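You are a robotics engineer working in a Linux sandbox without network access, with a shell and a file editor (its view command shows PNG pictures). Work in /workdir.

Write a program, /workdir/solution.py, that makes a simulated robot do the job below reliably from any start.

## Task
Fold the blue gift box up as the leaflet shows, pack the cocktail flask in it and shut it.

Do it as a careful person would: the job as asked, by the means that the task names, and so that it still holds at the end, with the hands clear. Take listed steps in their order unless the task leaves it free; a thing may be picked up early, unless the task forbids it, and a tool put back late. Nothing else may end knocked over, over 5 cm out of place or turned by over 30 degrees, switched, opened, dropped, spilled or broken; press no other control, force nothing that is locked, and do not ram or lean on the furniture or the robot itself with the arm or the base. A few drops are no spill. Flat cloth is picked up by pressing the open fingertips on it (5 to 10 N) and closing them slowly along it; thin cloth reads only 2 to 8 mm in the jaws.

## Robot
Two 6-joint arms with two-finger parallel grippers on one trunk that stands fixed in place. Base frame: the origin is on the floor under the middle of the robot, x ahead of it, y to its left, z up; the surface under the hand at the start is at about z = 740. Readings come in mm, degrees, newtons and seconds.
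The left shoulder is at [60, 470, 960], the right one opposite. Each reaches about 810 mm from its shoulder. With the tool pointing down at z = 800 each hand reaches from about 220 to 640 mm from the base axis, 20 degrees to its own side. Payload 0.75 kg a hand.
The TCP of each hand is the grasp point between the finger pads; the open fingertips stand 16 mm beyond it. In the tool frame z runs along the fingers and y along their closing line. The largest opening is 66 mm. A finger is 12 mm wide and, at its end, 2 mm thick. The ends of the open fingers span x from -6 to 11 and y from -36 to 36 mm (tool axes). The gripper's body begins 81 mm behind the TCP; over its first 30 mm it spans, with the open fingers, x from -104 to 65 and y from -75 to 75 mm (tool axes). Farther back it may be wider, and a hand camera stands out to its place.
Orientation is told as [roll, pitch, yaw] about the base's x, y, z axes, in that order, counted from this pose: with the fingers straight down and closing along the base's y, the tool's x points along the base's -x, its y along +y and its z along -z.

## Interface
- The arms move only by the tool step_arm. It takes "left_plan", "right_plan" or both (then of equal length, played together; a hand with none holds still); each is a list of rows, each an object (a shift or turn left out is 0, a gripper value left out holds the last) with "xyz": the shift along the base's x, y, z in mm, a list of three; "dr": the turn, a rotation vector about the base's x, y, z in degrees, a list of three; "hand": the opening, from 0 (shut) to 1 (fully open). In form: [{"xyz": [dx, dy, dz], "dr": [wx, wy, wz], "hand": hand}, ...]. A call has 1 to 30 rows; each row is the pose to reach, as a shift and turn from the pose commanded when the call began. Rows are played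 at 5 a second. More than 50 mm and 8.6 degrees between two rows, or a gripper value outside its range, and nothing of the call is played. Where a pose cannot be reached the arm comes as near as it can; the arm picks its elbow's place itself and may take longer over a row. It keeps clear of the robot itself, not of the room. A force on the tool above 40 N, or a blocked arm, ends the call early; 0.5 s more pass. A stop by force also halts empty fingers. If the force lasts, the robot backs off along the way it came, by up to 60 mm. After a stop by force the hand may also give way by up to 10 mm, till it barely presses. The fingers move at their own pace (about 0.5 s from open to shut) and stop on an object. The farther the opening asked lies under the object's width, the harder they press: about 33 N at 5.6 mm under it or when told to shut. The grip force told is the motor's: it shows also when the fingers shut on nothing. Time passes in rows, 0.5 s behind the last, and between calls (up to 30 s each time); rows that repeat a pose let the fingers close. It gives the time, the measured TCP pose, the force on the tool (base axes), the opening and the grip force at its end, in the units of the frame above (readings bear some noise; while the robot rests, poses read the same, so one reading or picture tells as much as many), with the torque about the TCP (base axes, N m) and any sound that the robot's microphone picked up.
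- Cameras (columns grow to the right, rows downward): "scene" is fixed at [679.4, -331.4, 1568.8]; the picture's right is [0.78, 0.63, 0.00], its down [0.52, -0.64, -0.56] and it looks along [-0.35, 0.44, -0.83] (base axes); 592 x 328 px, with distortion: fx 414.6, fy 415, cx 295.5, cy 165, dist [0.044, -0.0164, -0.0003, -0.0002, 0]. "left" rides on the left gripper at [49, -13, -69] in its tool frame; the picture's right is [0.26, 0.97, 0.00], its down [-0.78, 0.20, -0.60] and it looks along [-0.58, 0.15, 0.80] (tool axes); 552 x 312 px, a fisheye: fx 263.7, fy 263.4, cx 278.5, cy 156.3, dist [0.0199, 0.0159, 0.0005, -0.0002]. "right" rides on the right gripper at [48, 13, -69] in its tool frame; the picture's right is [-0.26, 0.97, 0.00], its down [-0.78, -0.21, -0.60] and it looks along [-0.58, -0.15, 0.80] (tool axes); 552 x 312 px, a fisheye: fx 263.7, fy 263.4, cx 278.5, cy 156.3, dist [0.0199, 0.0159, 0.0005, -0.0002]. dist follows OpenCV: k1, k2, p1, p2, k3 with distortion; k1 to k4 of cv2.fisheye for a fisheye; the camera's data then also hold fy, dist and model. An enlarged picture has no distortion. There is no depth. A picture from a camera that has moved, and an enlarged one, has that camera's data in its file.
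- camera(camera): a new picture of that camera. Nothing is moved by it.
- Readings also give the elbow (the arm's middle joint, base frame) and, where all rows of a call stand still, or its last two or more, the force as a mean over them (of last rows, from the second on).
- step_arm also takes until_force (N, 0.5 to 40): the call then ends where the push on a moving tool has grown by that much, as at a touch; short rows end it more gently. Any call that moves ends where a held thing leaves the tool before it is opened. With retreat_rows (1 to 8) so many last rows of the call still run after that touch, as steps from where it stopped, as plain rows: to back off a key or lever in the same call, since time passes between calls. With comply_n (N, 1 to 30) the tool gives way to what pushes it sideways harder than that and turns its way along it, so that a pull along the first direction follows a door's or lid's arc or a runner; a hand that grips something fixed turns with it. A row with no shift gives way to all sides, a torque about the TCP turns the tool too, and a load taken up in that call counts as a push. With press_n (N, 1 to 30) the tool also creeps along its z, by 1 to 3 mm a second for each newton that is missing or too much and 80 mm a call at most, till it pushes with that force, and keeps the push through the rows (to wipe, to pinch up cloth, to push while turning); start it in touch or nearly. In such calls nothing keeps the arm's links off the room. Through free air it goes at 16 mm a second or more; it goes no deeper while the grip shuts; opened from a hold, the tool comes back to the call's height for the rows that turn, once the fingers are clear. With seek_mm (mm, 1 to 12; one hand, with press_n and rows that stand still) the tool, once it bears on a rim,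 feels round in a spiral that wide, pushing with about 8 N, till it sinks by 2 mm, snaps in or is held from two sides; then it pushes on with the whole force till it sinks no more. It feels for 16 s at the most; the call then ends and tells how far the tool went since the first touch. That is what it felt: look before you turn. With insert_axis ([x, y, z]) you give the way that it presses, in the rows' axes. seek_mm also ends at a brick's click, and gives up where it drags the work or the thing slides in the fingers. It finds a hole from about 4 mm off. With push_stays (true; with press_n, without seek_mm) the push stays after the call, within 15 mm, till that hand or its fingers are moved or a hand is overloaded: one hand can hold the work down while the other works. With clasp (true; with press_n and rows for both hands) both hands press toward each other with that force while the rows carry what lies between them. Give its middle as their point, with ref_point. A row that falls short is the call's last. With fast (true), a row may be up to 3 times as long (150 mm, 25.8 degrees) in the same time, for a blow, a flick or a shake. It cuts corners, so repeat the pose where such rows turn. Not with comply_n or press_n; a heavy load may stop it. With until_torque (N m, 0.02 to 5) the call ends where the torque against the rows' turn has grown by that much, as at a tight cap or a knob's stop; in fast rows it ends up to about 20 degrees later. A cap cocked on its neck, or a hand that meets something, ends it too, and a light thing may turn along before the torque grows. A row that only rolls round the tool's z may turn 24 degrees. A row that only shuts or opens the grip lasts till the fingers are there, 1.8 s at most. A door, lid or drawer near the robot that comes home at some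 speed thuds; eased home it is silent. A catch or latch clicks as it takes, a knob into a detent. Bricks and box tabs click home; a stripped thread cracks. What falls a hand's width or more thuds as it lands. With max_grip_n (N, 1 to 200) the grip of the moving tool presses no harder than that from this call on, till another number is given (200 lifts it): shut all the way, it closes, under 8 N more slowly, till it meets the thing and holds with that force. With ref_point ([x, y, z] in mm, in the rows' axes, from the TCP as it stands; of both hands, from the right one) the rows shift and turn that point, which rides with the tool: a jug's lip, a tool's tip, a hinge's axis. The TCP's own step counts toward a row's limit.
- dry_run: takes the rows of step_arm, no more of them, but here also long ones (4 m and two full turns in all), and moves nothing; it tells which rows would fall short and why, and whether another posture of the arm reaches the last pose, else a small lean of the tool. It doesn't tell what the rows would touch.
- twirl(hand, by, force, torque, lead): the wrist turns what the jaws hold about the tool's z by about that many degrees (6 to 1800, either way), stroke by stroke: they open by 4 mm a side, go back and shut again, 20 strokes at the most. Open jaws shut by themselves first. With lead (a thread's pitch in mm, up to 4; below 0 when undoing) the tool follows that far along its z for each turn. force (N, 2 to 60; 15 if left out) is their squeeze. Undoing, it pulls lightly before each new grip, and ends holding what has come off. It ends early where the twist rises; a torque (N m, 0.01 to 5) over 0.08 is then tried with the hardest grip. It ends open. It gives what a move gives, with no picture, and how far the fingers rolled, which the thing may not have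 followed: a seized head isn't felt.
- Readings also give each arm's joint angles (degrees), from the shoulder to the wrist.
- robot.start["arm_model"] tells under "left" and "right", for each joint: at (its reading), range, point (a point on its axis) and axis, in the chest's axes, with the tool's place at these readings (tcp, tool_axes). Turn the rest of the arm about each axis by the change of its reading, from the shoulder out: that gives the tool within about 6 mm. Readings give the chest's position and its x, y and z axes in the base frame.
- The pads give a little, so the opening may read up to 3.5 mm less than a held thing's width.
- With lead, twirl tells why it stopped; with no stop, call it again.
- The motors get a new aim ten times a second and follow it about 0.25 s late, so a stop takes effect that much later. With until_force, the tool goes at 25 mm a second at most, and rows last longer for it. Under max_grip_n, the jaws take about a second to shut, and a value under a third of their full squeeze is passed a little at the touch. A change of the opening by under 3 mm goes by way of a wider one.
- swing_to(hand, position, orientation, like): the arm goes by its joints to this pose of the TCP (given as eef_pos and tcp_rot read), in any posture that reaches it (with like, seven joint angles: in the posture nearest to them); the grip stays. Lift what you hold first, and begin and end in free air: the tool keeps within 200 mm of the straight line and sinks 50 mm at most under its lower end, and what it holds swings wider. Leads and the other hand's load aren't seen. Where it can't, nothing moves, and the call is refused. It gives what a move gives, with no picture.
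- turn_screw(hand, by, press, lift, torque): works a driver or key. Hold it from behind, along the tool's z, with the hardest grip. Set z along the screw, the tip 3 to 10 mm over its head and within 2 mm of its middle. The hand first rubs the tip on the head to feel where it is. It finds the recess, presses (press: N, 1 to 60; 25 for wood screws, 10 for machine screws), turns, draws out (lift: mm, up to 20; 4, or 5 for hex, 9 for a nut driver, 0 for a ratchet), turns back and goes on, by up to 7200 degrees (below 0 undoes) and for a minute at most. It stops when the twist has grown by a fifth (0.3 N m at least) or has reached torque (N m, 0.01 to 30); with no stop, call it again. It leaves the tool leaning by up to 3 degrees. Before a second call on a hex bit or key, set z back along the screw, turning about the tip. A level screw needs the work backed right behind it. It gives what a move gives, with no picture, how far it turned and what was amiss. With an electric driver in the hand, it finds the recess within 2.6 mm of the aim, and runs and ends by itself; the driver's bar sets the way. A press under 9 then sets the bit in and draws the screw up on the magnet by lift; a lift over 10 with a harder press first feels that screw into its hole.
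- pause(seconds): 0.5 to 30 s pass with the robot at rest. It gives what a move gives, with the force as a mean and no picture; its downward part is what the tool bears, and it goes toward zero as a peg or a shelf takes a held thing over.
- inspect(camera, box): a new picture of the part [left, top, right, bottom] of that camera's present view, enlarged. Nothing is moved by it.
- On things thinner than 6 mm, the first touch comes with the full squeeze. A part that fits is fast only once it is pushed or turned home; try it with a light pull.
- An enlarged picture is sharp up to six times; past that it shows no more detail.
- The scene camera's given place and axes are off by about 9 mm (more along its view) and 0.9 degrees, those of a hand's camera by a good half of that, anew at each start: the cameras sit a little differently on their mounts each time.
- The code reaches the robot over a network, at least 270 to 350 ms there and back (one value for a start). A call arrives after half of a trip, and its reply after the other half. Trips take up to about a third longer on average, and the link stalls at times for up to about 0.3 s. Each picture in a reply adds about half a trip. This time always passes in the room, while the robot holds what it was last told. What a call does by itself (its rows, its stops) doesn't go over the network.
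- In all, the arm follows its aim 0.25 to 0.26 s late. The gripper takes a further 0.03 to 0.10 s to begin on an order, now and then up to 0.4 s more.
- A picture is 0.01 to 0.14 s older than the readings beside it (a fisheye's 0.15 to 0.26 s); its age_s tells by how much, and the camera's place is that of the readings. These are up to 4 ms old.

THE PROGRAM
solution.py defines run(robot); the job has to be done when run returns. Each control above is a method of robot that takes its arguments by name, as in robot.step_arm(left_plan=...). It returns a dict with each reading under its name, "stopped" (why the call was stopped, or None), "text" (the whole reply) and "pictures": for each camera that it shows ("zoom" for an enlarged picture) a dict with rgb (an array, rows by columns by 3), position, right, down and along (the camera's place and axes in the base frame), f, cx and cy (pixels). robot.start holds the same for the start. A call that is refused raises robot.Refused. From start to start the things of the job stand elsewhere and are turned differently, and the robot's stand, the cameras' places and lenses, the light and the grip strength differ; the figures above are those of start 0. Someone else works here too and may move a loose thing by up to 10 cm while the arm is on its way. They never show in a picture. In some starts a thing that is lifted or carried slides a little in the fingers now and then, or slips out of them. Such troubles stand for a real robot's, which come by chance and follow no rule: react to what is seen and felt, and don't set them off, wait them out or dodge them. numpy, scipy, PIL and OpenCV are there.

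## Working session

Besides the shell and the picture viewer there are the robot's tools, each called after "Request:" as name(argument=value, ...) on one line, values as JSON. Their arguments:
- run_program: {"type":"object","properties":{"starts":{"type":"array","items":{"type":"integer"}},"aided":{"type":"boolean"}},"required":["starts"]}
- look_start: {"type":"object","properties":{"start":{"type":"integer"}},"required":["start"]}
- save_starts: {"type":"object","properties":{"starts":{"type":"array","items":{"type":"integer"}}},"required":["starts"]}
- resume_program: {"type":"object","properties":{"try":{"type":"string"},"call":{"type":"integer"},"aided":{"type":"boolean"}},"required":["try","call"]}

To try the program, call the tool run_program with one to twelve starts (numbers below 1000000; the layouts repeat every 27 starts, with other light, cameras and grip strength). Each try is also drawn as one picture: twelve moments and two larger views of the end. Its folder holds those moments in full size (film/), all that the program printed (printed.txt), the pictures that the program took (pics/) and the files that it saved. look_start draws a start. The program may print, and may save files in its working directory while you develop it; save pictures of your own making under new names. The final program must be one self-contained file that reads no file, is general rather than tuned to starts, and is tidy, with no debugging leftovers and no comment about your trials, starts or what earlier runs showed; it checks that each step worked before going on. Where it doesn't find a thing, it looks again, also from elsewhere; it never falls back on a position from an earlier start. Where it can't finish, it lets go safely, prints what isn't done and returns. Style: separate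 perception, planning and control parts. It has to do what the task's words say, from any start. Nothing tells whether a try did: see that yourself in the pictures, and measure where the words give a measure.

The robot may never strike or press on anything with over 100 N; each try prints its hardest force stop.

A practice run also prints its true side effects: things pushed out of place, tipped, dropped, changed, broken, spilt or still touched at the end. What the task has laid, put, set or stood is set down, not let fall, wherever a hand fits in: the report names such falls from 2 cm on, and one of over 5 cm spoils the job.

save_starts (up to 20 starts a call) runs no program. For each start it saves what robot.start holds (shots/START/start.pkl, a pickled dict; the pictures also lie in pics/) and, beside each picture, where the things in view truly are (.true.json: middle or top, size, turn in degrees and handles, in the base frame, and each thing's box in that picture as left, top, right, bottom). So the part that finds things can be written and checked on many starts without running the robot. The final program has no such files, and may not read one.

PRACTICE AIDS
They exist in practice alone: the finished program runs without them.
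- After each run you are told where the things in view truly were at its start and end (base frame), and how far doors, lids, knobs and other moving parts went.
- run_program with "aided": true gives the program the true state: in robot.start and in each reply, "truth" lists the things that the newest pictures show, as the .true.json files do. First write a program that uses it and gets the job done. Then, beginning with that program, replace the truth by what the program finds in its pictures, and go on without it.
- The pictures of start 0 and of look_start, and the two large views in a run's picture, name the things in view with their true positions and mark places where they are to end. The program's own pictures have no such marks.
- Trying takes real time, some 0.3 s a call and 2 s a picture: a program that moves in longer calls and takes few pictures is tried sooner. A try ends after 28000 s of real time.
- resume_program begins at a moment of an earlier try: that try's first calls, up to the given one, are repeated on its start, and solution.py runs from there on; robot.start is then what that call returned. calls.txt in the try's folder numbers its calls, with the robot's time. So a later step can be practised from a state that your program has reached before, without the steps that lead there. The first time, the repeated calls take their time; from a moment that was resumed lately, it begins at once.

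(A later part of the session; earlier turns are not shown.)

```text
truly, at the end (base frame, mm): blue gift box right wall top middle [440.0, -30.0, 793.0], turned to 90.4 degrees (shut 90.0, open 0.0); blue gift box right outer wall middle [440.0, -33.0, 767.0], turned to 89.4 degrees (shut 90.0, open 0.0); blue gift box right front ear middle [408.0, -31.0, 768.0], turned to 89.4 degrees (shut 90.0, open 0.0); blue gift box right inner wall middle [440.0, -26.0, 768.0], turned to 88.8 degrees (shut 90.0, open 0.0); blue gift box right lid wing middle [440.0, -19.0, 772.0], turned to 99.7 degrees (shut 90.0, open 0.0); leaflet middle [544.0, 420.0, 873.0], turned -36.0 degrees; blue gift box left wall top middle [435.0, 140.0, 793.0], turned to 86.4 degrees (shut 90.0, open 0.0); blue gift box lid middle [438.0, 55.0, 790.0], turned to 91.2 degrees (shut 90.0, open 0.0); blue gift box left front ear middle [403.0, 139.0, 768.0], turned to 89.4 degrees (shut 90.0, open 0.0); blue gift box left outer wall middle [435.0, 144.0, 767.0], turned to 89.4 degrees (shut 90.0, open 0.0); blue gift box left inner wall middle [435.0, 137.0, 768.0], turned to 92.7 degrees (shut 90.0, open 0.0); blue gift box left lid wing middle [436.0, 129.0, 772.0], turned to 99.1 degrees (shut 90.0, open 0.0); blue gift box tuck flap middle [389.0, 53.0, 766.0], turned to 88.1 degrees (shut 90.0, open 0.0); blue gift box front wall middle [383.0, 54.0, 767.0], turned to 83.7 degrees (shut 90.0, open 0.0); blue gift box back wall middle [489.0, 57.0, 767.0], turned to 91.4 degrees (shut 90.0, open 0.0)
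truly, parts that move: blue gift box left lid wing turns from 90 (shut) to 0 (open) degrees: 0 at the start, -0.8 to 172 on the way, 99.1 at the end; blue gift box lid turns from 90 (shut) to 0 (open) degrees: -0 at the start, -5.8 to 91.2 on the way, 91.2 at the end; blue gift box tuck flap turns from 90 (shut) to 0 (open) degrees: -0 at the start, -1.4 to 111.1 on the way, 88.1 at the end; blue gift box left back ear turns from 90 (shut) to 0 (open) degrees: 0 at the start, -66.6 to 126.5 on the way, 89.4 at the end; blue gift box back wall turns from 90 (shut) to 0 (open) degrees: -0 at the start, -0.2 to 133.7 on the way, 91.4 at the end; blue gift box right front ear turns from 90 (shut) to 0 (open) degrees: -0 at the start, -8.2 to 149 on the way, 89.4 at the end; blue gift box front wall turns from 90 (shut) to 0 (open) degrees: 0 at the start, 0 to 140.4 on the way, 83.7 at the end; blue gift box right lid wing turns from 90 (shut) to 0 (open) degrees: 0 at the start, 0 to 172 on the way, 99.7 at the end
shut_lid DONE 2368 s real

start 2: the program ran to its end; ended at 301 s after 141 calls; force stops 1, the hardest at 40 N; side effects: none; picture: runs/077_start2/film.png
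truly, at the start (base frame, mm): blue gift box middle [345.0, 110.0, 741.0], turned -14.0 degrees; cocktail flask middle [600.0, -119.0, 752.0], turned -43.0 degrees; blue gift box inside top [346.0, 114.0, 743.0], turned -14.0 degrees; blue gift box lid middle [381.0, 258.0, 741.0], turned to -0.0 degrees (shut 90.0, open 0.0); blue gift box tuck flap middle [398.0, 328.0, 741.0], turned to -0.0 degrees (shut 90.0, open 0.0); blue gift box right lid wing middle [474.0, 237.0, 741.0], turned to 0.0 degrees (shut 90.0, open 0.0); blue gift box back wall middle [363.0, 185.0, 741.0], turned to -0.0 degrees (shut 90.0, open 0.0); blue gift box left lid wing middle [289.0, 282.0, 741.0], turned to 0.0 degrees (shut 90.0, open 0.0); blue gift box right back ear middle [467.0, 158.0, 741.0], turned to 0.0 degrees (shut 90.0, open 0.0); leaflet middle [659.0, 301.0, 873.0], turned -53.0 degrees; blue gift box left back ear middle [259.0, 209.0, 741.0], turned to 0.0 degrees (shut 90.0, open 0.0); blue gift box front wall middle [327.0, 36.0, 741.0], turned to 0.0 degrees (shut 90.0, open 0.0); blue gift box left front ear middle [223.0, 62.0, 741.0], turned to -0.0 degrees (shut 90.0, open 0.0); blue gift box right outer wall middle [456.0, 83.0, 741.0], turned to -0.0 degrees (shut 90.0, open 0.0); blue gift box right front ear middle [431.0, 11.0, 741.0], turned to -0.0 degrees (shut 90.0, open 0.0); blue gift box left outer wall middle [234.0, 137.0, 741.0], turned to -0.0 degrees (shut 90.0, open 0.0)
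truly, at the end (base frame, mm): blue gift box middle [301.0, 89.0, 741.0], turned -78.0 degrees; cocktail flask middle [581.0, -148.0, 752.0], turned -2.0 degrees; blue gift box inside top [305.0, 90.0, 743.0], turned -78.0 degrees; blue gift box left lid wing middle [344.0, 196.0, 842.0], turned to 0.4 degrees (shut 90.0, open 0.0); blue gift box right lid wing middle [385.0, 10.0, 842.0], turned to 0.1 degrees (shut 90.0, open 0.0); blue gift box left inner wall middle [265.0, 256.0, 742.0], turned to 0.2 degrees (shut 90.0, open 0.0); blue gift box tuck flap middle [374.0, 105.0, 913.0], turned to -0.0 degrees (shut 90.0, open 0.0); blue gift box left wall top middle [271.0, 229.0, 742.0], turned to -0.2 degrees (shut 90.0, open 0.0); blue gift box left back ear middle [345.0, 205.0, 764.0], turned to -34.1 degrees (shut 90.0, open 0.0); blue gift box right inner wall middle [337.0, -77.0, 742.0], turned to 0.2 degrees (shut 90.0, open 0.0); blue gift box left outer wall middle [277.0, 201.0, 742.0], turned to 0.7 degrees (shut 90.0, open 0.0); blue gift box right wall top middle [331.0, -50.0, 742.0], turned to -0.2 degrees (shut 90.0, open 0.0); blue gift box right front ear middle [250.0, -31.0, 742.0], turned to 0.0 degrees (shut 90.0, open 0.0); blue gift box lid middle [365.0, 103.0, 842.0], turned to 0.1 degrees (shut 90.0, open 0.0); blue gift box right outer wall middle [325.0, -22.0, 742.0], turned to 0.1 degrees (shut 90.0, open 0.0); blue gift box right back ear middle [378.0, -3.0, 765.0], turned to -1.1 degrees (shut 90.0, open 0.0)
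truly, parts that move: blue gift box lid turns from 90 (shut) to 0 (open) degrees: -0 at the start, -0 to 0.1 on the way, 0.1 at the end; blue gift box tuck flap turns from 90 (shut) to 0 (open) degrees: -0 at the start, -0 to -0 on the way, -0 at the end; blue gift box right lid wing turns from 90 (shut) to 0 (open) degrees: 0 at the start, 0 to 0.1 on the way, 0.1 at the end; blue gift box back wall turns from 90 (shut) to 0 (open) degrees: -0 at the start, -0.1 to 140.1 on the way, 82.1 at the end; blue gift box left lid wing turns from 90 (shut) to 0 (open) degrees: 0 at the start, 0 to 0.4 on the way, 0.4 at the end; blue gift box right back ear turns from 90 (shut) to 0 (open) degrees: 0 at the start, -8.4 to 0.3 on the way, -1.1 at the end; blue gift box left back ear turns from 90 (shut) to 0 (open) degrees: 0 at the start, -68.1 to 57.9 on the way, -34.1 at the end; blue gift box front wall turns from 90 (shut) to 0 (open) degrees: 0 at the start, 0 to 0.2 on the way, 0.2 at the end
raise_wall_front raise the front wall; fold in the left ears and raise that side; fold in the right ears and raise that side; lock the right wall; lock the left wall; pack the flask; fold in the wings of the lid; shut the lid (the box could not be slid to a good place) 541 s real

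start 7: the program ran to its end; ended at 992 s after 520 calls; force stops 0; side effects: none; picture: runs/077_start7/film.png
truly, at the start (base frame, mm): blue gift box middle [268.0, 176.0, 741.0], turned -14.0 degrees; cocktail flask middle [581.0, -93.0, 752.0], turned 52.0 degrees; blue gift box inside top [269.0, 180.0, 743.0], turned -14.0 degrees; leaflet middle [540.0, 413.0, 873.0], turned -46.0 degrees; blue gift box right lid wing middle [398.0, 302.0, 741.0], turned to 0.0 degrees (shut 90.0, open 0.0); blue gift box tuck flap middle [323.0, 394.0, 741.0], turned to -0.0 degrees (shut 90.0, open 0.0); blue gift box lid middle [305.0, 324.0, 741.0], turned to -0.0 degrees (shut 90.0, open 0.0); blue gift box right back ear middle [391.0, 224.0, 741.0], turned to 0.0 degrees (shut 90.0, open 0.0); blue gift box back wall middle [287.0, 251.0, 741.0], turned to -0.0 degrees (shut 90.0, open 0.0); blue gift box left lid wing middle [213.0, 348.0, 741.0], turned to 0.0 degrees (shut 90.0, open 0.0); blue gift box right outer wall middle [379.0, 149.0, 741.0], turned to -0.0 degrees (shut 90.0, open 0.0); blue gift box right wall top middle [407.0, 142.0, 741.0], turned to -0.0 degrees (shut 90.0, open 0.0); blue gift box left back ear middle [183.0, 275.0, 741.0], turned to 0.0 degrees (shut 90.0, open 0.0); blue gift box right inner wall middle [434.0, 135.0, 741.0], turned to 0.0 degrees (shut 90.0, open 0.0); blue gift box left outer wall middle [158.0, 204.0, 741.0], turned to -0.0 degrees (shut 90.0, open 0.0); blue gift box right front ear middle [354.0, 77.0, 741.0], turned to -0.0 degrees (shut 90.0, open 0.0)
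truly, at the end (base frame, mm): blue gift box middle [436.0, 61.0, 741.0], turned -89.0 degrees; blue gift box right wall top middle [438.0, -24.0, 793.0], turned to 88.5 degrees (shut 90.0, open 0.0); blue gift box right outer wall middle [438.0, -27.0, 767.0], turned to 89.4 degrees (shut 90.0, open 0.0); blue gift box right front ear middle [406.0, -25.0, 768.0], turned to 89.4 degrees (shut 90.0, open 0.0); blue gift box right inner wall middle [438.0, -20.0, 768.0], turned to 90.7 degrees (shut 90.0, open 0.0); blue gift box right lid wing middle [438.0, -13.0, 772.0], turned to 99.5 degrees (shut 90.0, open 0.0); leaflet middle [540.0, 413.0, 873.0], turned -46.0 degrees; blue gift box left wall top middle [435.0, 146.0, 793.0], turned to 86.5 degrees (shut 90.0, open 0.0); blue gift box lid middle [437.0, 61.0, 790.0], turned to 91.2 degrees (shut 90.0, open 0.0); blue gift box left front ear middle [403.0, 146.0, 768.0], turned to 89.4 degrees (shut 90.0, open 0.0); blue gift box left outer wall middle [435.0, 150.0, 767.0], turned to 89.4 degrees (shut 90.0, open 0.0); blue gift box left inner wall middle [435.0, 142.0, 768.0], turned to 92.6 degrees (shut 90.0, open 0.0); blue gift box tuck flap middle [387.0, 60.0, 766.0], turned to 88.1 degrees (shut 90.0, open 0.0); blue gift box front wall middle [382.0, 60.0, 767.0], turned to 83.4 degrees (shut 90.0, open 0.0); blue gift box back wall middle [487.0, 62.0, 767.0], turned to 91.5 degrees (shut 90.0, open 0.0)
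truly, parts that move: blue gift box right lid wing turns from 90 (shut) to 0 (open) degrees: 0 at the start, 0 to 172 on the way, 99.5 at the end; blue gift box tuck flap turns from 90 (shut) to 0 (open) degrees: -0 at the start, -1.4 to 106 on the way, 88.1 at the end; blue gift box lid turns from 90 (shut) to 0 (open) degrees: -0 at the start, -3.9 to 91.2 on the way, 91.2 at the end; blue gift box right back ear turns from 90 (shut) to 0 (open) degrees: 0 at the start, -4.2 to 132 on the way, 89.4 at the end; blue gift box back wall turns from 90 (shut) to 0 (open) degrees: -0 at the start, -0 to 137.5 on the way, 91.5 at the end; blue gift box left lid wing turns from 90 (shut) to 0 (open) degrees: 0 at the start, -1.5 to 172 on the way, 99.4 at the end; blue gift box right outer wall turns from 90 (shut) to 0 (open) degrees: -0 at the start, -0.1 to 96.1 on the way, 89.4 at the end; blue gift box right wall top turns from 90 (shut) to 0 (open) degrees: -0 at the start, -0.5 to 96.1 on the way, 88.5 at the end
shut_lid DONE 2167 s real

start 18: the program ran to its end; ended at 995 s after 540 calls; force stops 0; side effects: none; picture: runs/077_start18/film.png
truly, at the start (base frame, mm): blue gift box middle [293.0, 114.0, 741.0], turned -71.0 degrees; cocktail flask middle [450.0, -79.0, 752.0], turned -98.0 degrees; blue gift box inside top [297.0, 115.0, 743.0], turned -71.0 degrees; blue gift box right inner wall middle [350.0, -47.0, 741.0], turned to 0.0 degrees (shut 90.0, open 0.0); blue gift box right wall top middle [340.0, -21.0, 741.0], turned to -0.0 degrees (shut 90.0, open 0.0); blue gift box right outer wall middle [331.0, 6.0, 741.0], turned to -0.0 degrees (shut 90.0, open 0.0); blue gift box right front ear middle [257.0,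 -13.0, 741.0], turned to -0.0 degrees (shut 90.0, open 0.0); blue gift box right back ear middle [400.0, 38.0, 741.0], turned to 0.0 degrees (shut 90.0, open 0.0); blue gift box right lid wing middle [469.0, 75.0, 741.0], turned to 0.0 degrees (shut 90.0, open 0.0); blue gift box left lid wing middle [406.0, 255.0, 741.0], turned to 0.0 degrees (shut 90.0, open 0.0); blue gift box front wall middle [221.0, 88.0, 741.0], turned to 0.0 degrees (shut 90.0, open 0.0); blue gift box back wall middle [366.0, 139.0, 741.0], turned to -0.0 degrees (shut 90.0, open 0.0); blue gift box left back ear middle [328.0, 240.0, 741.0], turned to 0.0 degrees (shut 90.0, open 0.0); blue gift box tuck flap middle [504.0, 188.0, 741.0], turned to -0.0 degrees (shut 90.0, open 0.0); blue gift box lid middle [437.0, 164.0, 741.0], turned to -0.0 degrees (shut 90.0, open 0.0); blue gift box left inner wall middle [236.0, 275.0, 741.0], turned to 0.0 degrees (shut 90.0, open 0.0)
truly, at the end (base frame, mm): blue gift box middle [332.0, 62.0, 741.0], turned -89.0 degrees; cocktail flask middle [353.0, 63.0, 754.0], turned -89.0 degrees; blue gift box inside top [336.0, 62.0, 743.0], turned -89.0 degrees; blue gift box left lid wing middle [363.0, 136.0, 844.0], turned to 99.1 degrees (shut 90.0, open 0.0); blue gift box right lid wing middle [366.0, -12.0, 844.0], turned to 98.8 degrees (shut 90.0, open 0.0); blue gift box left wall top middle [330.0, 147.0, 793.0], turned to 84.9 degrees (shut 90.0, open 0.0); blue gift box right wall top middle [333.0, -24.0, 793.0], turned to 86.4 degrees (shut 90.0, open 0.0); blue gift box tuck flap middle [365.0, 62.0, 905.0], turned to 54.8 degrees (shut 90.0, open 0.0); blue gift box left front ear middle [298.0, 146.0, 768.0], turned to 89.4 degrees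 (shut 90.0, open 0.0); blue gift box left outer wall middle [330.0, 150.0, 767.0], turned to 89.5 degrees (shut 90.0, open 0.0); blue gift box right front ear middle [301.0, -24.0, 768.0], turned to 89.4 degrees (shut 90.0, open 0.0); blue gift box left inner wall middle [330.0, 143.0, 768.0], turned to 94.3 degrees (shut 90.0, open 0.0); blue gift box right outer wall middle [333.0, -27.0, 767.0], turned to 89.4 degrees (shut 90.0, open 0.0); blue gift box right inner wall middle [333.0, -20.0, 768.0], turned to 92.7 degrees (shut 90.0, open 0.0); blue gift box lid middle [383.0, 63.0, 842.0], turned to -1.9 degrees (shut 90.0, open 0.0); blue gift box front wall middle [278.0, 61.0, 767.0], turned to 84.0 degrees (shut 90.0, open 0.0)
truly, parts that move: blue gift box right inner wall turns from 90 (shut) to 0 (open) degrees: 0 at the start, 0 to 110.8 on the way, 92.7 at the end; blue gift box right wall top turns from 90 (shut) to 0 (open) degrees: -0 at the start, -0.5 to 98 on the way, 86.4 at the end; blue gift box right outer wall turns from 90 (shut) to 0 (open) degrees: -0 at the start, -0.6 to 94.9 on the way, 89.4 at the end; blue gift box right front ear turns from 90 (shut) to 0 (open) degrees: -0 at the start, -14.1 to 148.5 on the way, 89.4 at the end; blue gift box right back ear turns from 90 (shut) to 0 (open) degrees: 0 at the start, -6.6 to 131.5 on the way, 89.4 at the end; blue gift box right lid wing turns from 90 (shut) to 0 (open) degrees: 0 at the start, 0 to 172 on the way, 98.8 at the end; blue gift box left lid wing turns from 90 (shut) to 0 (open) degrees: 0 at the start, -0.8 to 172 on the way, 99.1 at the end; blue gift box front wall turns from 90 (shut) to 0 (open) degrees: 0 at the start, 0 to 140.8 on the way, 84 at the end
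shut_lid shut the lid (the left hand has no room for its work) 2183 s real

start 3: the program ran to its end; ended at 249 s after 124 calls; force stops 1, the hardest at 40 N; side effects: none; picture: runs/077_start3/film.png
truly, at the start (base frame, mm): blue gift box middle [307.0, 38.0, 741.0], turned -28.0 degrees; cocktail flask middle [610.0, -123.0, 752.0], turned 51.0 degrees; blue gift box inside top [309.0, 42.0, 743.0], turned -28.0 degrees; blue gift box back wall middle [343.0, 107.0, 741.0], turned to -0.0 degrees (shut 90.0, open 0.0); blue gift box right front ear middle [367.0, -79.0, 741.0], turned to -0.0 degrees (shut 90.0, open 0.0); blue gift box lid middle [378.0, 173.0, 741.0], turned to -0.0 degrees (shut 90.0, open 0.0); blue gift box left back ear middle [247.0, 155.0, 741.0], turned to 0.0 degrees (shut 90.0, open 0.0); blue gift box right back ear middle [437.0, 55.0, 741.0], turned to 0.0 degrees (shut 90.0, open 0.0); blue gift box left lid wing middle [294.0, 218.0, 741.0], turned to 0.0 degrees (shut 90.0, open 0.0); blue gift box left outer wall middle [206.0, 91.0, 741.0], turned to -0.0 degrees (shut 90.0, open 0.0); blue gift box right inner wall middle [459.0, -41.0, 741.0], turned to 0.0 degrees (shut 90.0, open 0.0); blue gift box right lid wing middle [463.0, 130.0, 741.0], turned to 0.0 degrees (shut 90.0, open 0.0); blue gift box right wall top middle [434.0, -28.0, 741.0], turned to -0.0 degrees (shut 90.0, open 0.0); blue gift box right outer wall middle [408.0, -15.0, 741.0], turned to -0.0 degrees (shut 90.0, open 0.0); blue gift box front wall middle [272.0, -30.0, 741.0], turned to 0.0 degrees (shut 90.0, open 0.0); blue gift box left wall top middle [181.0, 105.0, 741.0], turned to -0.0 degrees (shut 90.0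, open 0.0)
truly, at the end (base frame, mm): blue gift box middle [301.0, 70.0, 741.0], turned -73.0 degrees; cocktail flask middle [610.0, -123.0, 752.0], turned 51.0 degrees; blue gift box inside top [304.0, 72.0, 743.0], turned -73.0 degrees; blue gift box left lid wing middle [403.0, 202.0, 798.0], turned to 0.4 degrees (shut 90.0, open 0.0); blue gift box left inner wall middle [250.0, 234.0, 742.0], turned to 0.2 degrees (shut 90.0, open 0.0); blue gift box left back ear middle [333.0, 190.0, 763.0], turned to 24.4 degrees (shut 90.0, open 0.0); blue gift box left wall top middle [259.0, 207.0, 742.0], turned to -0.2 degrees (shut 90.0, open 0.0); blue gift box right inner wall middle [351.0, -93.0, 743.0], turned to 0.2 degrees (shut 90.0, open 0.0); blue gift box right front ear middle [260.0, -54.0, 742.0], turned to 1.3 degrees (shut 90.0, open 0.0); blue gift box right wall top middle [343.0, -66.0, 742.0], turned to 0.1 degrees (shut 90.0, open 0.0); blue gift box left outer wall middle [267.0, 179.0, 742.0], turned to 0.1 degrees (shut 90.0, open 0.0); blue gift box right outer wall middle [334.0, -39.0, 742.0], turned to 0.8 degrees (shut 90.0, open 0.0); blue gift box left front ear middle [197.0, 150.0, 742.0], turned to 0.2 degrees (shut 90.0, open 0.0); blue gift box right back ear middle [401.0, -11.0, 755.0], turned to 0.3 degrees (shut 90.0, open 0.0); blue gift box lid middle [430.0, 110.0, 798.0], turned to -0.0 degrees (shut 90.0, open 0.0); blue gift box tuck flap middle [487.0, 128.0, 837.0], turned to -0.0 degrees (shut 90.0, open 0.0)
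truly, parts that move: blue gift box back wall turns from 90 (shut) to 0 (open) degrees: -0 at the start, -0.1 to 68.2 on the way, 33.8 at the end; blue gift box right front ear turns from 90 (shut) to 0 (open) degrees: -0 at the start, -0 to 1.3 on the way, 1.3 at the end; blue gift box lid turns from 90 (shut) to 0 (open) degrees: -0 at the start, -0 to 0.1 on the way, -0 at the end; blue gift box left back ear turns from 90 (shut) to 0 (open) degrees: 0 at the start, 0 to 56.6 on the way, 24.4 at the end; blue gift box right back ear turns from 90 (shut) to 0 (open) degrees: 0 at the start, 0 to 0.3 on the way, 0.3 at the end; blue gift box left lid wing turns from 90 (shut) to 0 (open) degrees: 0 at the start, 0 to 0.4 on the way, 0.4 at the end; blue gift box left outer wall turns from 90 (shut) to 0 (open) degrees: -0 at the start, -0 to 0.3 on the way, 0.1 at the end; blue gift box right inner wall turns from 90 (shut) to 0 (open) degrees: 0 at the start, 0 to 0.5 on the way, 0.2 at the end
raise_wall_back raise the back wall; raise the front wall; fold in the left ears and raise that side; fold in the right ears and raise that side; lock the right wall; lock the left wall; pack the flask; fold in the wings of the lid; shut the lid (the box could not be slid to a good place) 477 s real

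start 13: the program ran to its end; ended at 1149 s after 599 calls; force stops 1, the hardest at 40 N; side effects: none; picture: runs/077_start13/film.png
truly, at the start (base frame, mm): blue gift box middle [295.0, 158.0, 741.0], turned -11.0 degrees; cocktail flask middle [593.0, -15.0, 752.0], turned -23.0 degrees; blue gift box inside top [296.0, 162.0, 743.0], turned -11.0 degrees; blue gift box right lid wing middle [419.0, 290.0, 741.0], turned to 0.0 degrees (shut 90.0, open 0.0); leaflet middle [613.0, 318.0, 873.0], turned -60.0 degrees; blue gift box lid middle [325.0, 307.0, 741.0], turned to -0.0 degrees (shut 90.0, open 0.0); blue gift box tuck flap middle [339.0, 378.0, 741.0], turned to -0.0 degrees (shut 90.0, open 0.0); blue gift box right back ear middle [415.0, 211.0, 741.0], turned to 0.0 degrees (shut 90.0, open 0.0); blue gift box right front ear middle [386.0, 63.0, 741.0], turned to -0.0 degrees (shut 90.0, open 0.0); blue gift box back wall middle [310.0, 233.0, 741.0], turned to -0.0 degrees (shut 90.0, open 0.0); blue gift box front wall middle [280.0, 83.0, 741.0], turned to 0.0 degrees (shut 90.0, open 0.0); blue gift box right outer wall middle [407.0, 136.0, 741.0], turned to -0.0 degrees (shut 90.0, open 0.0); blue gift box right wall top middle [436.0, 130.0, 741.0], turned to -0.0 degrees (shut 90.0, open 0.0); blue gift box left lid wing middle [232.0, 327.0, 741.0], turned to 0.0 degrees (shut 90.0, open 0.0); blue gift box right inner wall middle [463.0, 124.0, 741.0], turned to 0.0 degrees (shut 90.0, open 0.0); blue gift box left back ear middle [205.0, 253.0, 741.0], turned to 0.0 degrees (shut 90.0, open 0.0)
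truly, at the end (base frame, mm): blue gift box right wall top middle [448.0, -31.0, 793.0], turned to 86.0 degrees (shut 90.0, open 0.0); blue gift box right front ear middle [416.0, -31.0, 768.0], turned to 89.6 degrees (shut 90.0, open 0.0); blue gift box right outer wall middle [448.0, -34.0, 767.0], turned to 89.4 degrees (shut 90.0, open 0.0); blue gift box right inner wall middle [448.0, -27.0, 768.0], turned to 93.1 degrees (shut 90.0, open 0.0); blue gift box left wall top middle [444.0, 140.0, 793.0], turned to 82.3 degrees (shut 90.0, open 0.0); leaflet middle [613.0, 318.0, 873.0], turned -60.0 degrees; blue gift box lid middle [447.0, 55.0, 790.0], turned to 92.0 degrees (shut 90.0, open 0.0); blue gift box left front ear middle [412.0, 139.0, 768.0], turned to 89.4 degrees (shut 90.0, open 0.0); blue gift box left outer wall middle [444.0, 143.0, 767.0], turned to 89.5 degrees (shut 90.0, open 0.0); blue gift box left inner wall middle [444.0, 136.0, 769.0], turned to 96.8 degrees (shut 90.0, open 0.0); blue gift box front wall middle [391.0, 53.0, 767.0], turned to 82.9 degrees (shut 90.0, open 0.0)
truly, parts that move: blue gift box right lid wing turns from 90 (shut) to 0 (open) degrees: 0 at the start, 0 to 172 on the way, 102.2 at the end; blue gift box lid turns from 90 (shut) to 0 (open) degrees: -0 at the start, -4 to 92 on the way, 92 at the end; blue gift box tuck flap turns from 90 (shut) to 0 (open) degrees: -0 at the start, -1.4 to 110.4 on the way, 87.2 at the end; blue gift box right back ear turns from 90 (shut) to 0 (open) degrees: 0 at the start, -5.7 to 131.7 on the way, 89.4 at the end; blue gift box right front ear turns from 90 (shut) to 0 (open) degrees: -0 at the start, -14.4 to 147.2 on the way, 89.6 at the end; blue gift box back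 wall turns from 90 (shut) to 0 (open) degrees: -0 at the start, -0 to 138.5 on the way, 90.7 at the end; blue gift box front wall turns from 90 (shut) to 0 (open) degrees: 0 at the start, 0 to 140.8 on the way, 82.9 at the end; blue gift box right outer wall turns from 90 (shut) to 0 (open) degrees: -0 at the start, -0 to 95.1 on the way, 89.4 at the end
shut_lid DONE 2374 s real

start 19: the program ran to its end; ended at 1045 s after 539 calls; force stops 1, the hardest at 40 N; side effects: none; picture: runs/077_start19/film.png
truly, at the start (base frame, mm): blue gift box middle [259.0, 261.0, 741.0], turned -30.0 degrees; cocktail flask middle [527.0, -45.0, 752.0], turned -171.0 degrees; blue gift box inside top [261.0, 264.0, 743.0], turned -30.0 degrees; blue gift box lid middle [334.0, 393.0, 741.0], turned to -0.0 degrees (shut 90.0, open 0.0); blue gift box back wall middle [297.0, 328.0, 741.0], turned to -0.0 degrees (shut 90.0, open 0.0); blue gift box tuck flap middle [370.0, 456.0, 741.0], turned to -0.0 degrees (shut 90.0, open 0.0); blue gift box right lid wing middle [417.0, 347.0, 741.0], turned to 0.0 degrees (shut 90.0, open 0.0); blue gift box left lid wing middle [252.0, 441.0, 741.0], turned to 0.0 degrees (shut 90.0, open 0.0); blue gift box right back ear middle [389.0, 274.0, 741.0], turned to 0.0 degrees (shut 90.0, open 0.0); blue gift box left back ear middle [203.0, 379.0, 741.0], turned to 0.0 degrees (shut 90.0, open 0.0); leaflet middle [582.0, 395.0, 873.0], turned -60.0 degrees; blue gift box right outer wall middle [358.0, 204.0, 741.0], turned to -0.0 degrees (shut 90.0, open 0.0); blue gift box left outer wall middle [160.0, 317.0, 741.0], turned to -0.0 degrees (shut 90.0, open 0.0); blue gift box right wall top middle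 [383.0, 190.0, 741.0], turned to -0.0 degrees (shut 90.0, open 0.0); blue gift box right inner wall middle [407.0, 176.0, 741.0], turned to 0.0 degrees (shut 90.0, open 0.0); blue gift box front wall middle [221.0, 194.0, 741.0], turned to 0.0 degrees (shut 90.0, open 0.0)
truly, at the end (base frame, mm): blue gift box middle [437.0, 60.0, 741.0], turned -88.0 degrees; blue gift box right wall top middle [440.0, -25.0, 793.0], turned to 85.4 degrees (shut 90.0, open 0.0); blue gift box right outer wall middle [440.0, -28.0, 767.0], turned to 89.4 degrees (shut 90.0, open 0.0); blue gift box right front ear middle [407.0, -26.0, 768.0], turned to 89.6 degrees (shut 90.0, open 0.0); blue gift box right inner wall middle [440.0, -21.0, 768.0], turned to 93.7 degrees (shut 90.0, open 0.0); blue gift box left wall top middle [433.0, 145.0, 793.0], turned to 83.5 degrees (shut 90.0, open 0.0); leaflet middle [582.0, 395.0, 873.0], turned -60.0 degrees; blue gift box lid middle [437.0, 60.0, 790.0], turned to 91.1 degrees (shut 90.0, open 0.0); blue gift box left front ear middle [401.0, 144.0, 768.0], turned to 89.4 degrees (shut 90.0, open 0.0); blue gift box left outer wall middle [433.0, 149.0, 767.0], turned to 89.5 degrees (shut 90.0, open 0.0); blue gift box left inner wall middle [433.0, 142.0, 769.0], turned to 95.6 degrees (shut 90.0, open 0.0); blue gift box tuck flap middle [388.0, 58.0, 766.0], turned to 88.1 degrees (shut 90.0, open 0.0); blue gift box front wall middle [382.0, 58.0, 767.0], turned to 82.9 degrees (shut 90.0, open 0.0)
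truly, parts that move: blue gift box lid turns from 90 (shut) to 0 (open) degrees: -0 at the start, -4.2 to 91.2 on the way, 91.1 at the end; blue gift box back wall turns from 90 (shut) to 0 (open) degrees: -0 at the start, -0.2 to 138.5 on the way, 91.5 at the end; blue gift box tuck flap turns from 90 (shut) to 0 (open) degrees: -0 at the start, -2.7 to 113.6 on the way, 88.1 at the end; blue gift box right lid wing turns from 90 (shut) to 0 (open) degrees: 0 at the start, 0 to 172 on the way, 102.2 at the end; blue gift box left lid wing turns from 90 (shut) to 0 (open) degrees: 0 at the start, -0.9 to 172 on the way, 99.7 at the end; blue gift box right back ear turns from 90 (shut) to 0 (open) degrees: 0 at the start, -5.8 to 133.9 on the way, 89.4 at the end; blue gift box left back ear turns from 90 (shut) to 0 (open) degrees: 0 at the start, -69.7 to 133.7 on the way, 89.4 at the end; blue gift box right outer wall turns from 90 (shut) to 0 (open) degrees: -0 at the start, -0.1 to 95.6 on the way, 89.4 at the end
shut_lid DONE 2200 s real
```

```bash
cd /workdir && cp -r src tmp/src_077; python3 tmp/s1.py 077; grep -h ODD runs/077_start*/log.txt | cut -c1-260 | head -8
```

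```text
0 ct:g1 rwb:s2p1f1!2 rwf:s2p1f1 psl:a3 rfl:t1 psr:a3 rfr:t1?.70 lr:r3?.67 ll:r4 pf:g2 fw:w2 sl:q0 | DONE
2 ct:g0n1 rwb:s2p1f1!2 rwf:s0p0f0 <the box could not be slid to a good place> rwf:s0p0f0 <the box could not be slid to a good place> rwf:s0p0f0 <the box could not be slid to a good place> | raise the front wall
3 ct:g0 rwb:s2p1f0!2 <the left arm cannot reach [333. 188. 775.]> rwb:s0p0f0 <the box could not be slid to a good place> rwb:s0p0f0 <the box could not be slid to a good place> | raise the back wall;
5 ct:g0 rwb:s2p1f1 rwf:s2p1f1 psl:a3 rfl:t1 psr:a3 rfr:t1 lr:r2 ll:r2 pf:g1 fw:w2 sl:q0 | DONE
7 ct:g0 rwb:s2p1f1?.70 rwf:s1p1f1 psl:a3 rfl:t1 psr:a3 rfr:t1 lr:r2E4 ll:r2E2 pf:g1 fw:w2 sl:q0 | DONE
9 ct:g1 rwb:s0p1f1 rwf:s1p1f1 psl:a3 rfl:t1 psr:a3 rfr:t1 lr:r2 ll:r2 pf:g1 fw:w2 sl:q0 | DONE
13 ct:g3n1 rwb:s3p1f1!2 rwf:s1p1f1 psl:a3 rfl:t1 psr:a3 rfr:t1 lr:r2E3 ll:r2E3 pf:g1 fw:w2 sl:q0E2 | DONE
14 ct:g1 rwb:s3p2f1 rwf:s1p1f1 psl:a3 rfl:t1 psr:a3 rfr:t1 lr:r2E3 ll:r0!2 <the left hand met something> ll:r0 <the right hand missed the side wall> ll:r2E2 pf:g1 fw:w2 sl:q2 <the tuck flap slipped out of the fingers> sl:q0 <the left hand has no room for its work> sl:q0 <the left hand has no room for its work> | shut the lid (the le
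16 ct:g1 rwb:s0p1f1 rwf:s1p1f1 psl:a3 rfl:t1 psr:a3 rfr:t1 lr:r2 ll:r2 pf:g1 fw:w2E2 sl:q0 | DONE
18 ct:g1 rwb:s1p1f1 rwf:s1p1f1 psl:a3 rfl:t1 psr:a3 rfr:t1 lr:r3 ll:r2 pf:g1 fw:w2E2 sl:q3?.58 <the lid did not stay shut> sl:q0 <the left hand has no room for its work> sl:q0 <the left hand has no room for its work> | shut the lid (the le
19 ct:g1 rwb:s2p1f1 rwf:s2p1f1!2 psl:a3 rfl:t1 psr:a3 rfr:t1 lr:r2E3 ll:r2?.68 pf:g1 fw:w2 sl:q0E3 | DONE
25 ct:g2n1 rwb:s3p1f1 rwf:s1p1f1 psl:a3 rfl:t1 psr:a3 rfr:t1?.65 lr:r2?.63 ll:r2 pf:g1 fw:w2 sl:q0 | DONE
403 ODD ['right'] [array([ -2.,   3., -10.,   3.,   8.,   2.])] right joints allow a turn about the tool's z of: [230.0, -110.0] / stops so far: 2, the hardest at 40 N
407 ODD ['right'] [array([ -0.,   9., -26.,   1.,  16.,  -7.])] right joints allow a turn about the tool's z of: [270.0, -70.0] / stops so far: 2, the hardest at 40 N
412 ODD ['right'] [array([ -0.,   6., -21.,   2.,  14.,  -7.])] right joints allow a turn about the tool's z of: [270.0, -70.0] / stops so far: 2, the hardest at 40 N
414 ODD [] [] right hand out of reach, approached as far as the arm can: row 1 (row 1: joint 2 at its end (1 is at the shoulder); short by 16.0 mm and 0.0 degrees) / right joints allow a turn about the tool's z of: [280.0, -70.0] / stops so far: 2, the hardest
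421 ODD ['right'] [array([ 1., -3.,  3., -2., -3.,  0.])] right joints allow a turn about the tool's z of: [270.0, -80.0] / stops so far: 2, the hardest at 40 N
```

```bash
cd /workdir && for s in 14 18; do echo "## $s"; sed -n '/== shut_lid/,$p' runs/077_start$s/log.txt | sed 's/ F\[[^]]*\]//' | tr -s ' ' | grep -v '^[0-9]* start\|^[0-9]* near' | cut -c1-130 | head -36; done
```

```text
## 14
== shut_lid call 571 t=1049
571 (18, -1) room 2 
575 LOOK slr [ 0.3 1. -0.5] fw+2 bw+0 l-1 0.4s 
578 gripped l [ 50. 10. 164.] e[-0.6 -2. -2.1] 0.3 g2.0 
579 half l [ 39. 10. 160.] e[-4.8 -2.9 -0. ] 0.8 g2.0 l=2 tf=54 t=2 
582 folded l [ 45. 10. 149.] e[-1.6 -2.9 0.9] 0.5 g2.0 bw=90 l=-2 tf=105 x=437 
583 back l [ 25. 9. 157.] e[-8.4 -2.9 -1.6] 1.1 g2.0 l=9 tf=53 x=434 t=0 
584 bent l [-22. 9. 137.] e[-9.2 -3.1 -7.3] 1.3 g2.0 l=36 tf=32 
585 eased l [ 9. 9. 153.] e[-5.3 -2.5 -2.6] 0.9 g2.0 l=16 tf=52 x=439 
586 free l [ 13. 12. 150.] e[-1.7 0.3 -4.7] 0.9 g25.9 
587 off l [-29. 27. 170.] e[-0.3 0.9 -2. ] 0.5 g25.9 
593 LOOK slr [-0.8 0.5 -0.2] fw+2 bw+1 l-2 tf+2 1.0s 
593 (18,) room 5 
597 LOOK slr [-0.1 1.3 -0.5] fw+2 bw+0 l-0 0.2s 
600 down l [ 0. 4. 129.] e[ 0.4 2. -2.6] 0.3 g46.1 l=24 tf=91 
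601 formed l [ -5. 3. 112.] e[-1.8 -0.6 -3.2] 0.4 g46.1 bw=92 l=32 tf=103 x=443 
604 LOOK slr [-1. 1.7 0.1] fw+0 bw-0 l+0 tf+1 0.4s 
605 turned l [-17. 2. 101.] e[-1. -1.3 -1.4] 0.4 g45.8 l=42 
606 turned l [-25. 2. 88.] e[ 0.4 -1.2 -0.1] 0.3 g45.9 l=53 
609 LOOK slr [-0.8 1.3 -0.4] fw+1 bw-1 l+1 tf+2 0.4s tf=99 
610 squeezed l [-30. 2. 88.] e[-1.1 -1.8 -0. ] 0.1 g39.0 l=57 tf=97 x=447 
613 LOOK slr [-2. 1.1 -0.1] fw+2 bw-1 l+1 tf+1 0.4s tf=91 
614 squeezed l [-36. 1. 88.] e[-2.4 -2.1 0.3] 0.2 g36.8 l=60 tf=85 x=451 
617 LOOK slr [-0.7 1.2 -0.3] fw+1 bw-1 l+1 tf+0 0.4s 
618 turned l [-32. 2. 102.] e[-2.9 -1.2 -4.4] 0.3 g36.9 l=52 tf=74 x=457 
619 turned l [-20. 1. 117.] e[-3.8 -1.5 -5.1] 0.4 g36.9 l=41 tf=72 x=459 h=1 
619 TROUBLE the tuck flap slipped out of the fingers 
627 LOOK slr [-1. 0.2 -0.1] fw+3 bw-1 l+1 tf-1 1.3s l=34 tf=62 
== shut_lid call 627 t=1142
627 (30, -1) room -28 
627 TROUBLE the left hand has no room for its work 
630 LOOK slr [-0.1 0.2 -0.3] fw+5 bw-0 l+0 tf-1 1.3s 
== shut_lid call 630 t=1142
630 (30, -1) room -28 
630 TROUBLE the left hand has no room for its work 
END shut the lid (the left hand has no room for its work)
## 18
== shut_lid call 473 t=882
473 (18, -1) room 2 
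477 LOOK slr [-0.4 0.1 -0.5] fw+1 bw-1 l+1 0.5s 
480 gripped l [ 50. 12. 164.] e[-0.1 -0.3 -1.7] 0.3 g2.0 
481 half l [ 47. 11. 160.] e[ 2.1 -1. 0.1] 0.8 g2.0 tf=57 l=2 t=4 
484 folded l [ 49. 12. 150.] e[ 1.8 -1.1 1.1] 0.6 g2.0 tf=106 l=-1 x=433 
485 back l [ 27. 11. 158.] e[-4.2 -1.4 -0.7] 0.5 g2.0 tf=54 l=7 t=0 
486 bent l [-18. 11. 139.] e[-4.2 -1.1 -4.9] 0.4 g2.0 tf=34 l=35 
487 eased l [ 17. 11. 154.] e[ 0.4 -1.9 -0.7] 0.2 g2.0 tf=57 l=13 
488 free l [ 17. 11. 154.] e[ 0.6 -1.6 -1. ] 0.1 g26.0 
489 off l [-26. 25. 173.] e[ 0.7 -2.4 1.5] 0.6 g26.0 
494 LOOK slr [-0.5 0.1 -0.1] fw+2 bw+0 l-1 tf+1 1.4s 
494 (18,) room 5 
498 LOOK slr [-0.6 0.3 -0.1] fw+1 bw+0 l-1 0.3s 
501 down l [ 4. 1. 129.] e[-1.7 0.7 -4.6] 0.8 g46.0 tf=93 l=24 
502 formed l [ 2. -1. 118.] e[-2.9 -1.2 -0.7] 0.7 g46.2 tf=105 l=26 
505 LOOK slr [-0.5 0.2 -0. ] fw+1 bw-0 l-0 tf-4 0.5s tf=112 
506 turned l [ -8. 0. 100.] e[2.3 0.4 0.3] 0.1 g48.8 bw=92 tf=115 l=36 x=429 
507 turned l [-9. -0. 90.] e[4.9 0. 6.2] 1.0 g44.0 tf=122 l=40 x=423 
510 agreeing 0.58 tf=120 l=35 x=419 h=2 
513 agreeing 0.59 tf=74 l=28 x=414 
513 LOOK slr [ 1. 1.8 -0.1] fw+1 bw+0 l+35 tf+25 1.8s 
514 squeezed l [15. -1. 96.] e[0. 0. 0.] 0.0 g41.5 tf=69 l=19 x=401 y=55 stopped in row 3 (left hand): the held thing left the too
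515 squeezed l [15. -2. 97.] e[ 0.1 -0.1 0.2] 0.1 g41.5 
518 agreeing 0.68 
518 LOOK slr [-0.8 0.9 0.2] fw+1 bw-1 l+45 tf+28 0.5s 
519 squeezed l [15. -2. 97.] e[ 0.5 -0.1 0.9] 0.2 g37.5 
522 agreeing 0.69 
522 LOOK slr [-1. 0.9 0.2] fw+1 bw-0 l+45 tf+28 0.7s 
523 turned l [12. 1. 91.] e[ 1.3 2.4 -1.8] 0.5 g37.8 l=25 
524 loose l [31. 3. 73.] e[7. 1.9 4.2] 1.1 g38.8 tf=93 l=1 x=345 h=0 
525 shut l [44. 1. 75.] e[14.6 0.6 15. ] 2.9 g37.2 tf=102 l=-17 x=338 
526 held l [45. 2. 74.] e[14.5 0.9 14.9] 2.9 g37.2 
527 off l [ 47. 16. 127.] e[-1. 0.8 -1.6] 0.4 g37.2 tf=53 l=-6 x=332 y=61 h=2 t=3 
532 LOOK slr [-0.3 -0.2 0.1] fw+2 bw+0 l-0 tf+35 1.1s tf=55 l=-2 t=0 
532 TROUBLE the lid did not stay shut 
```

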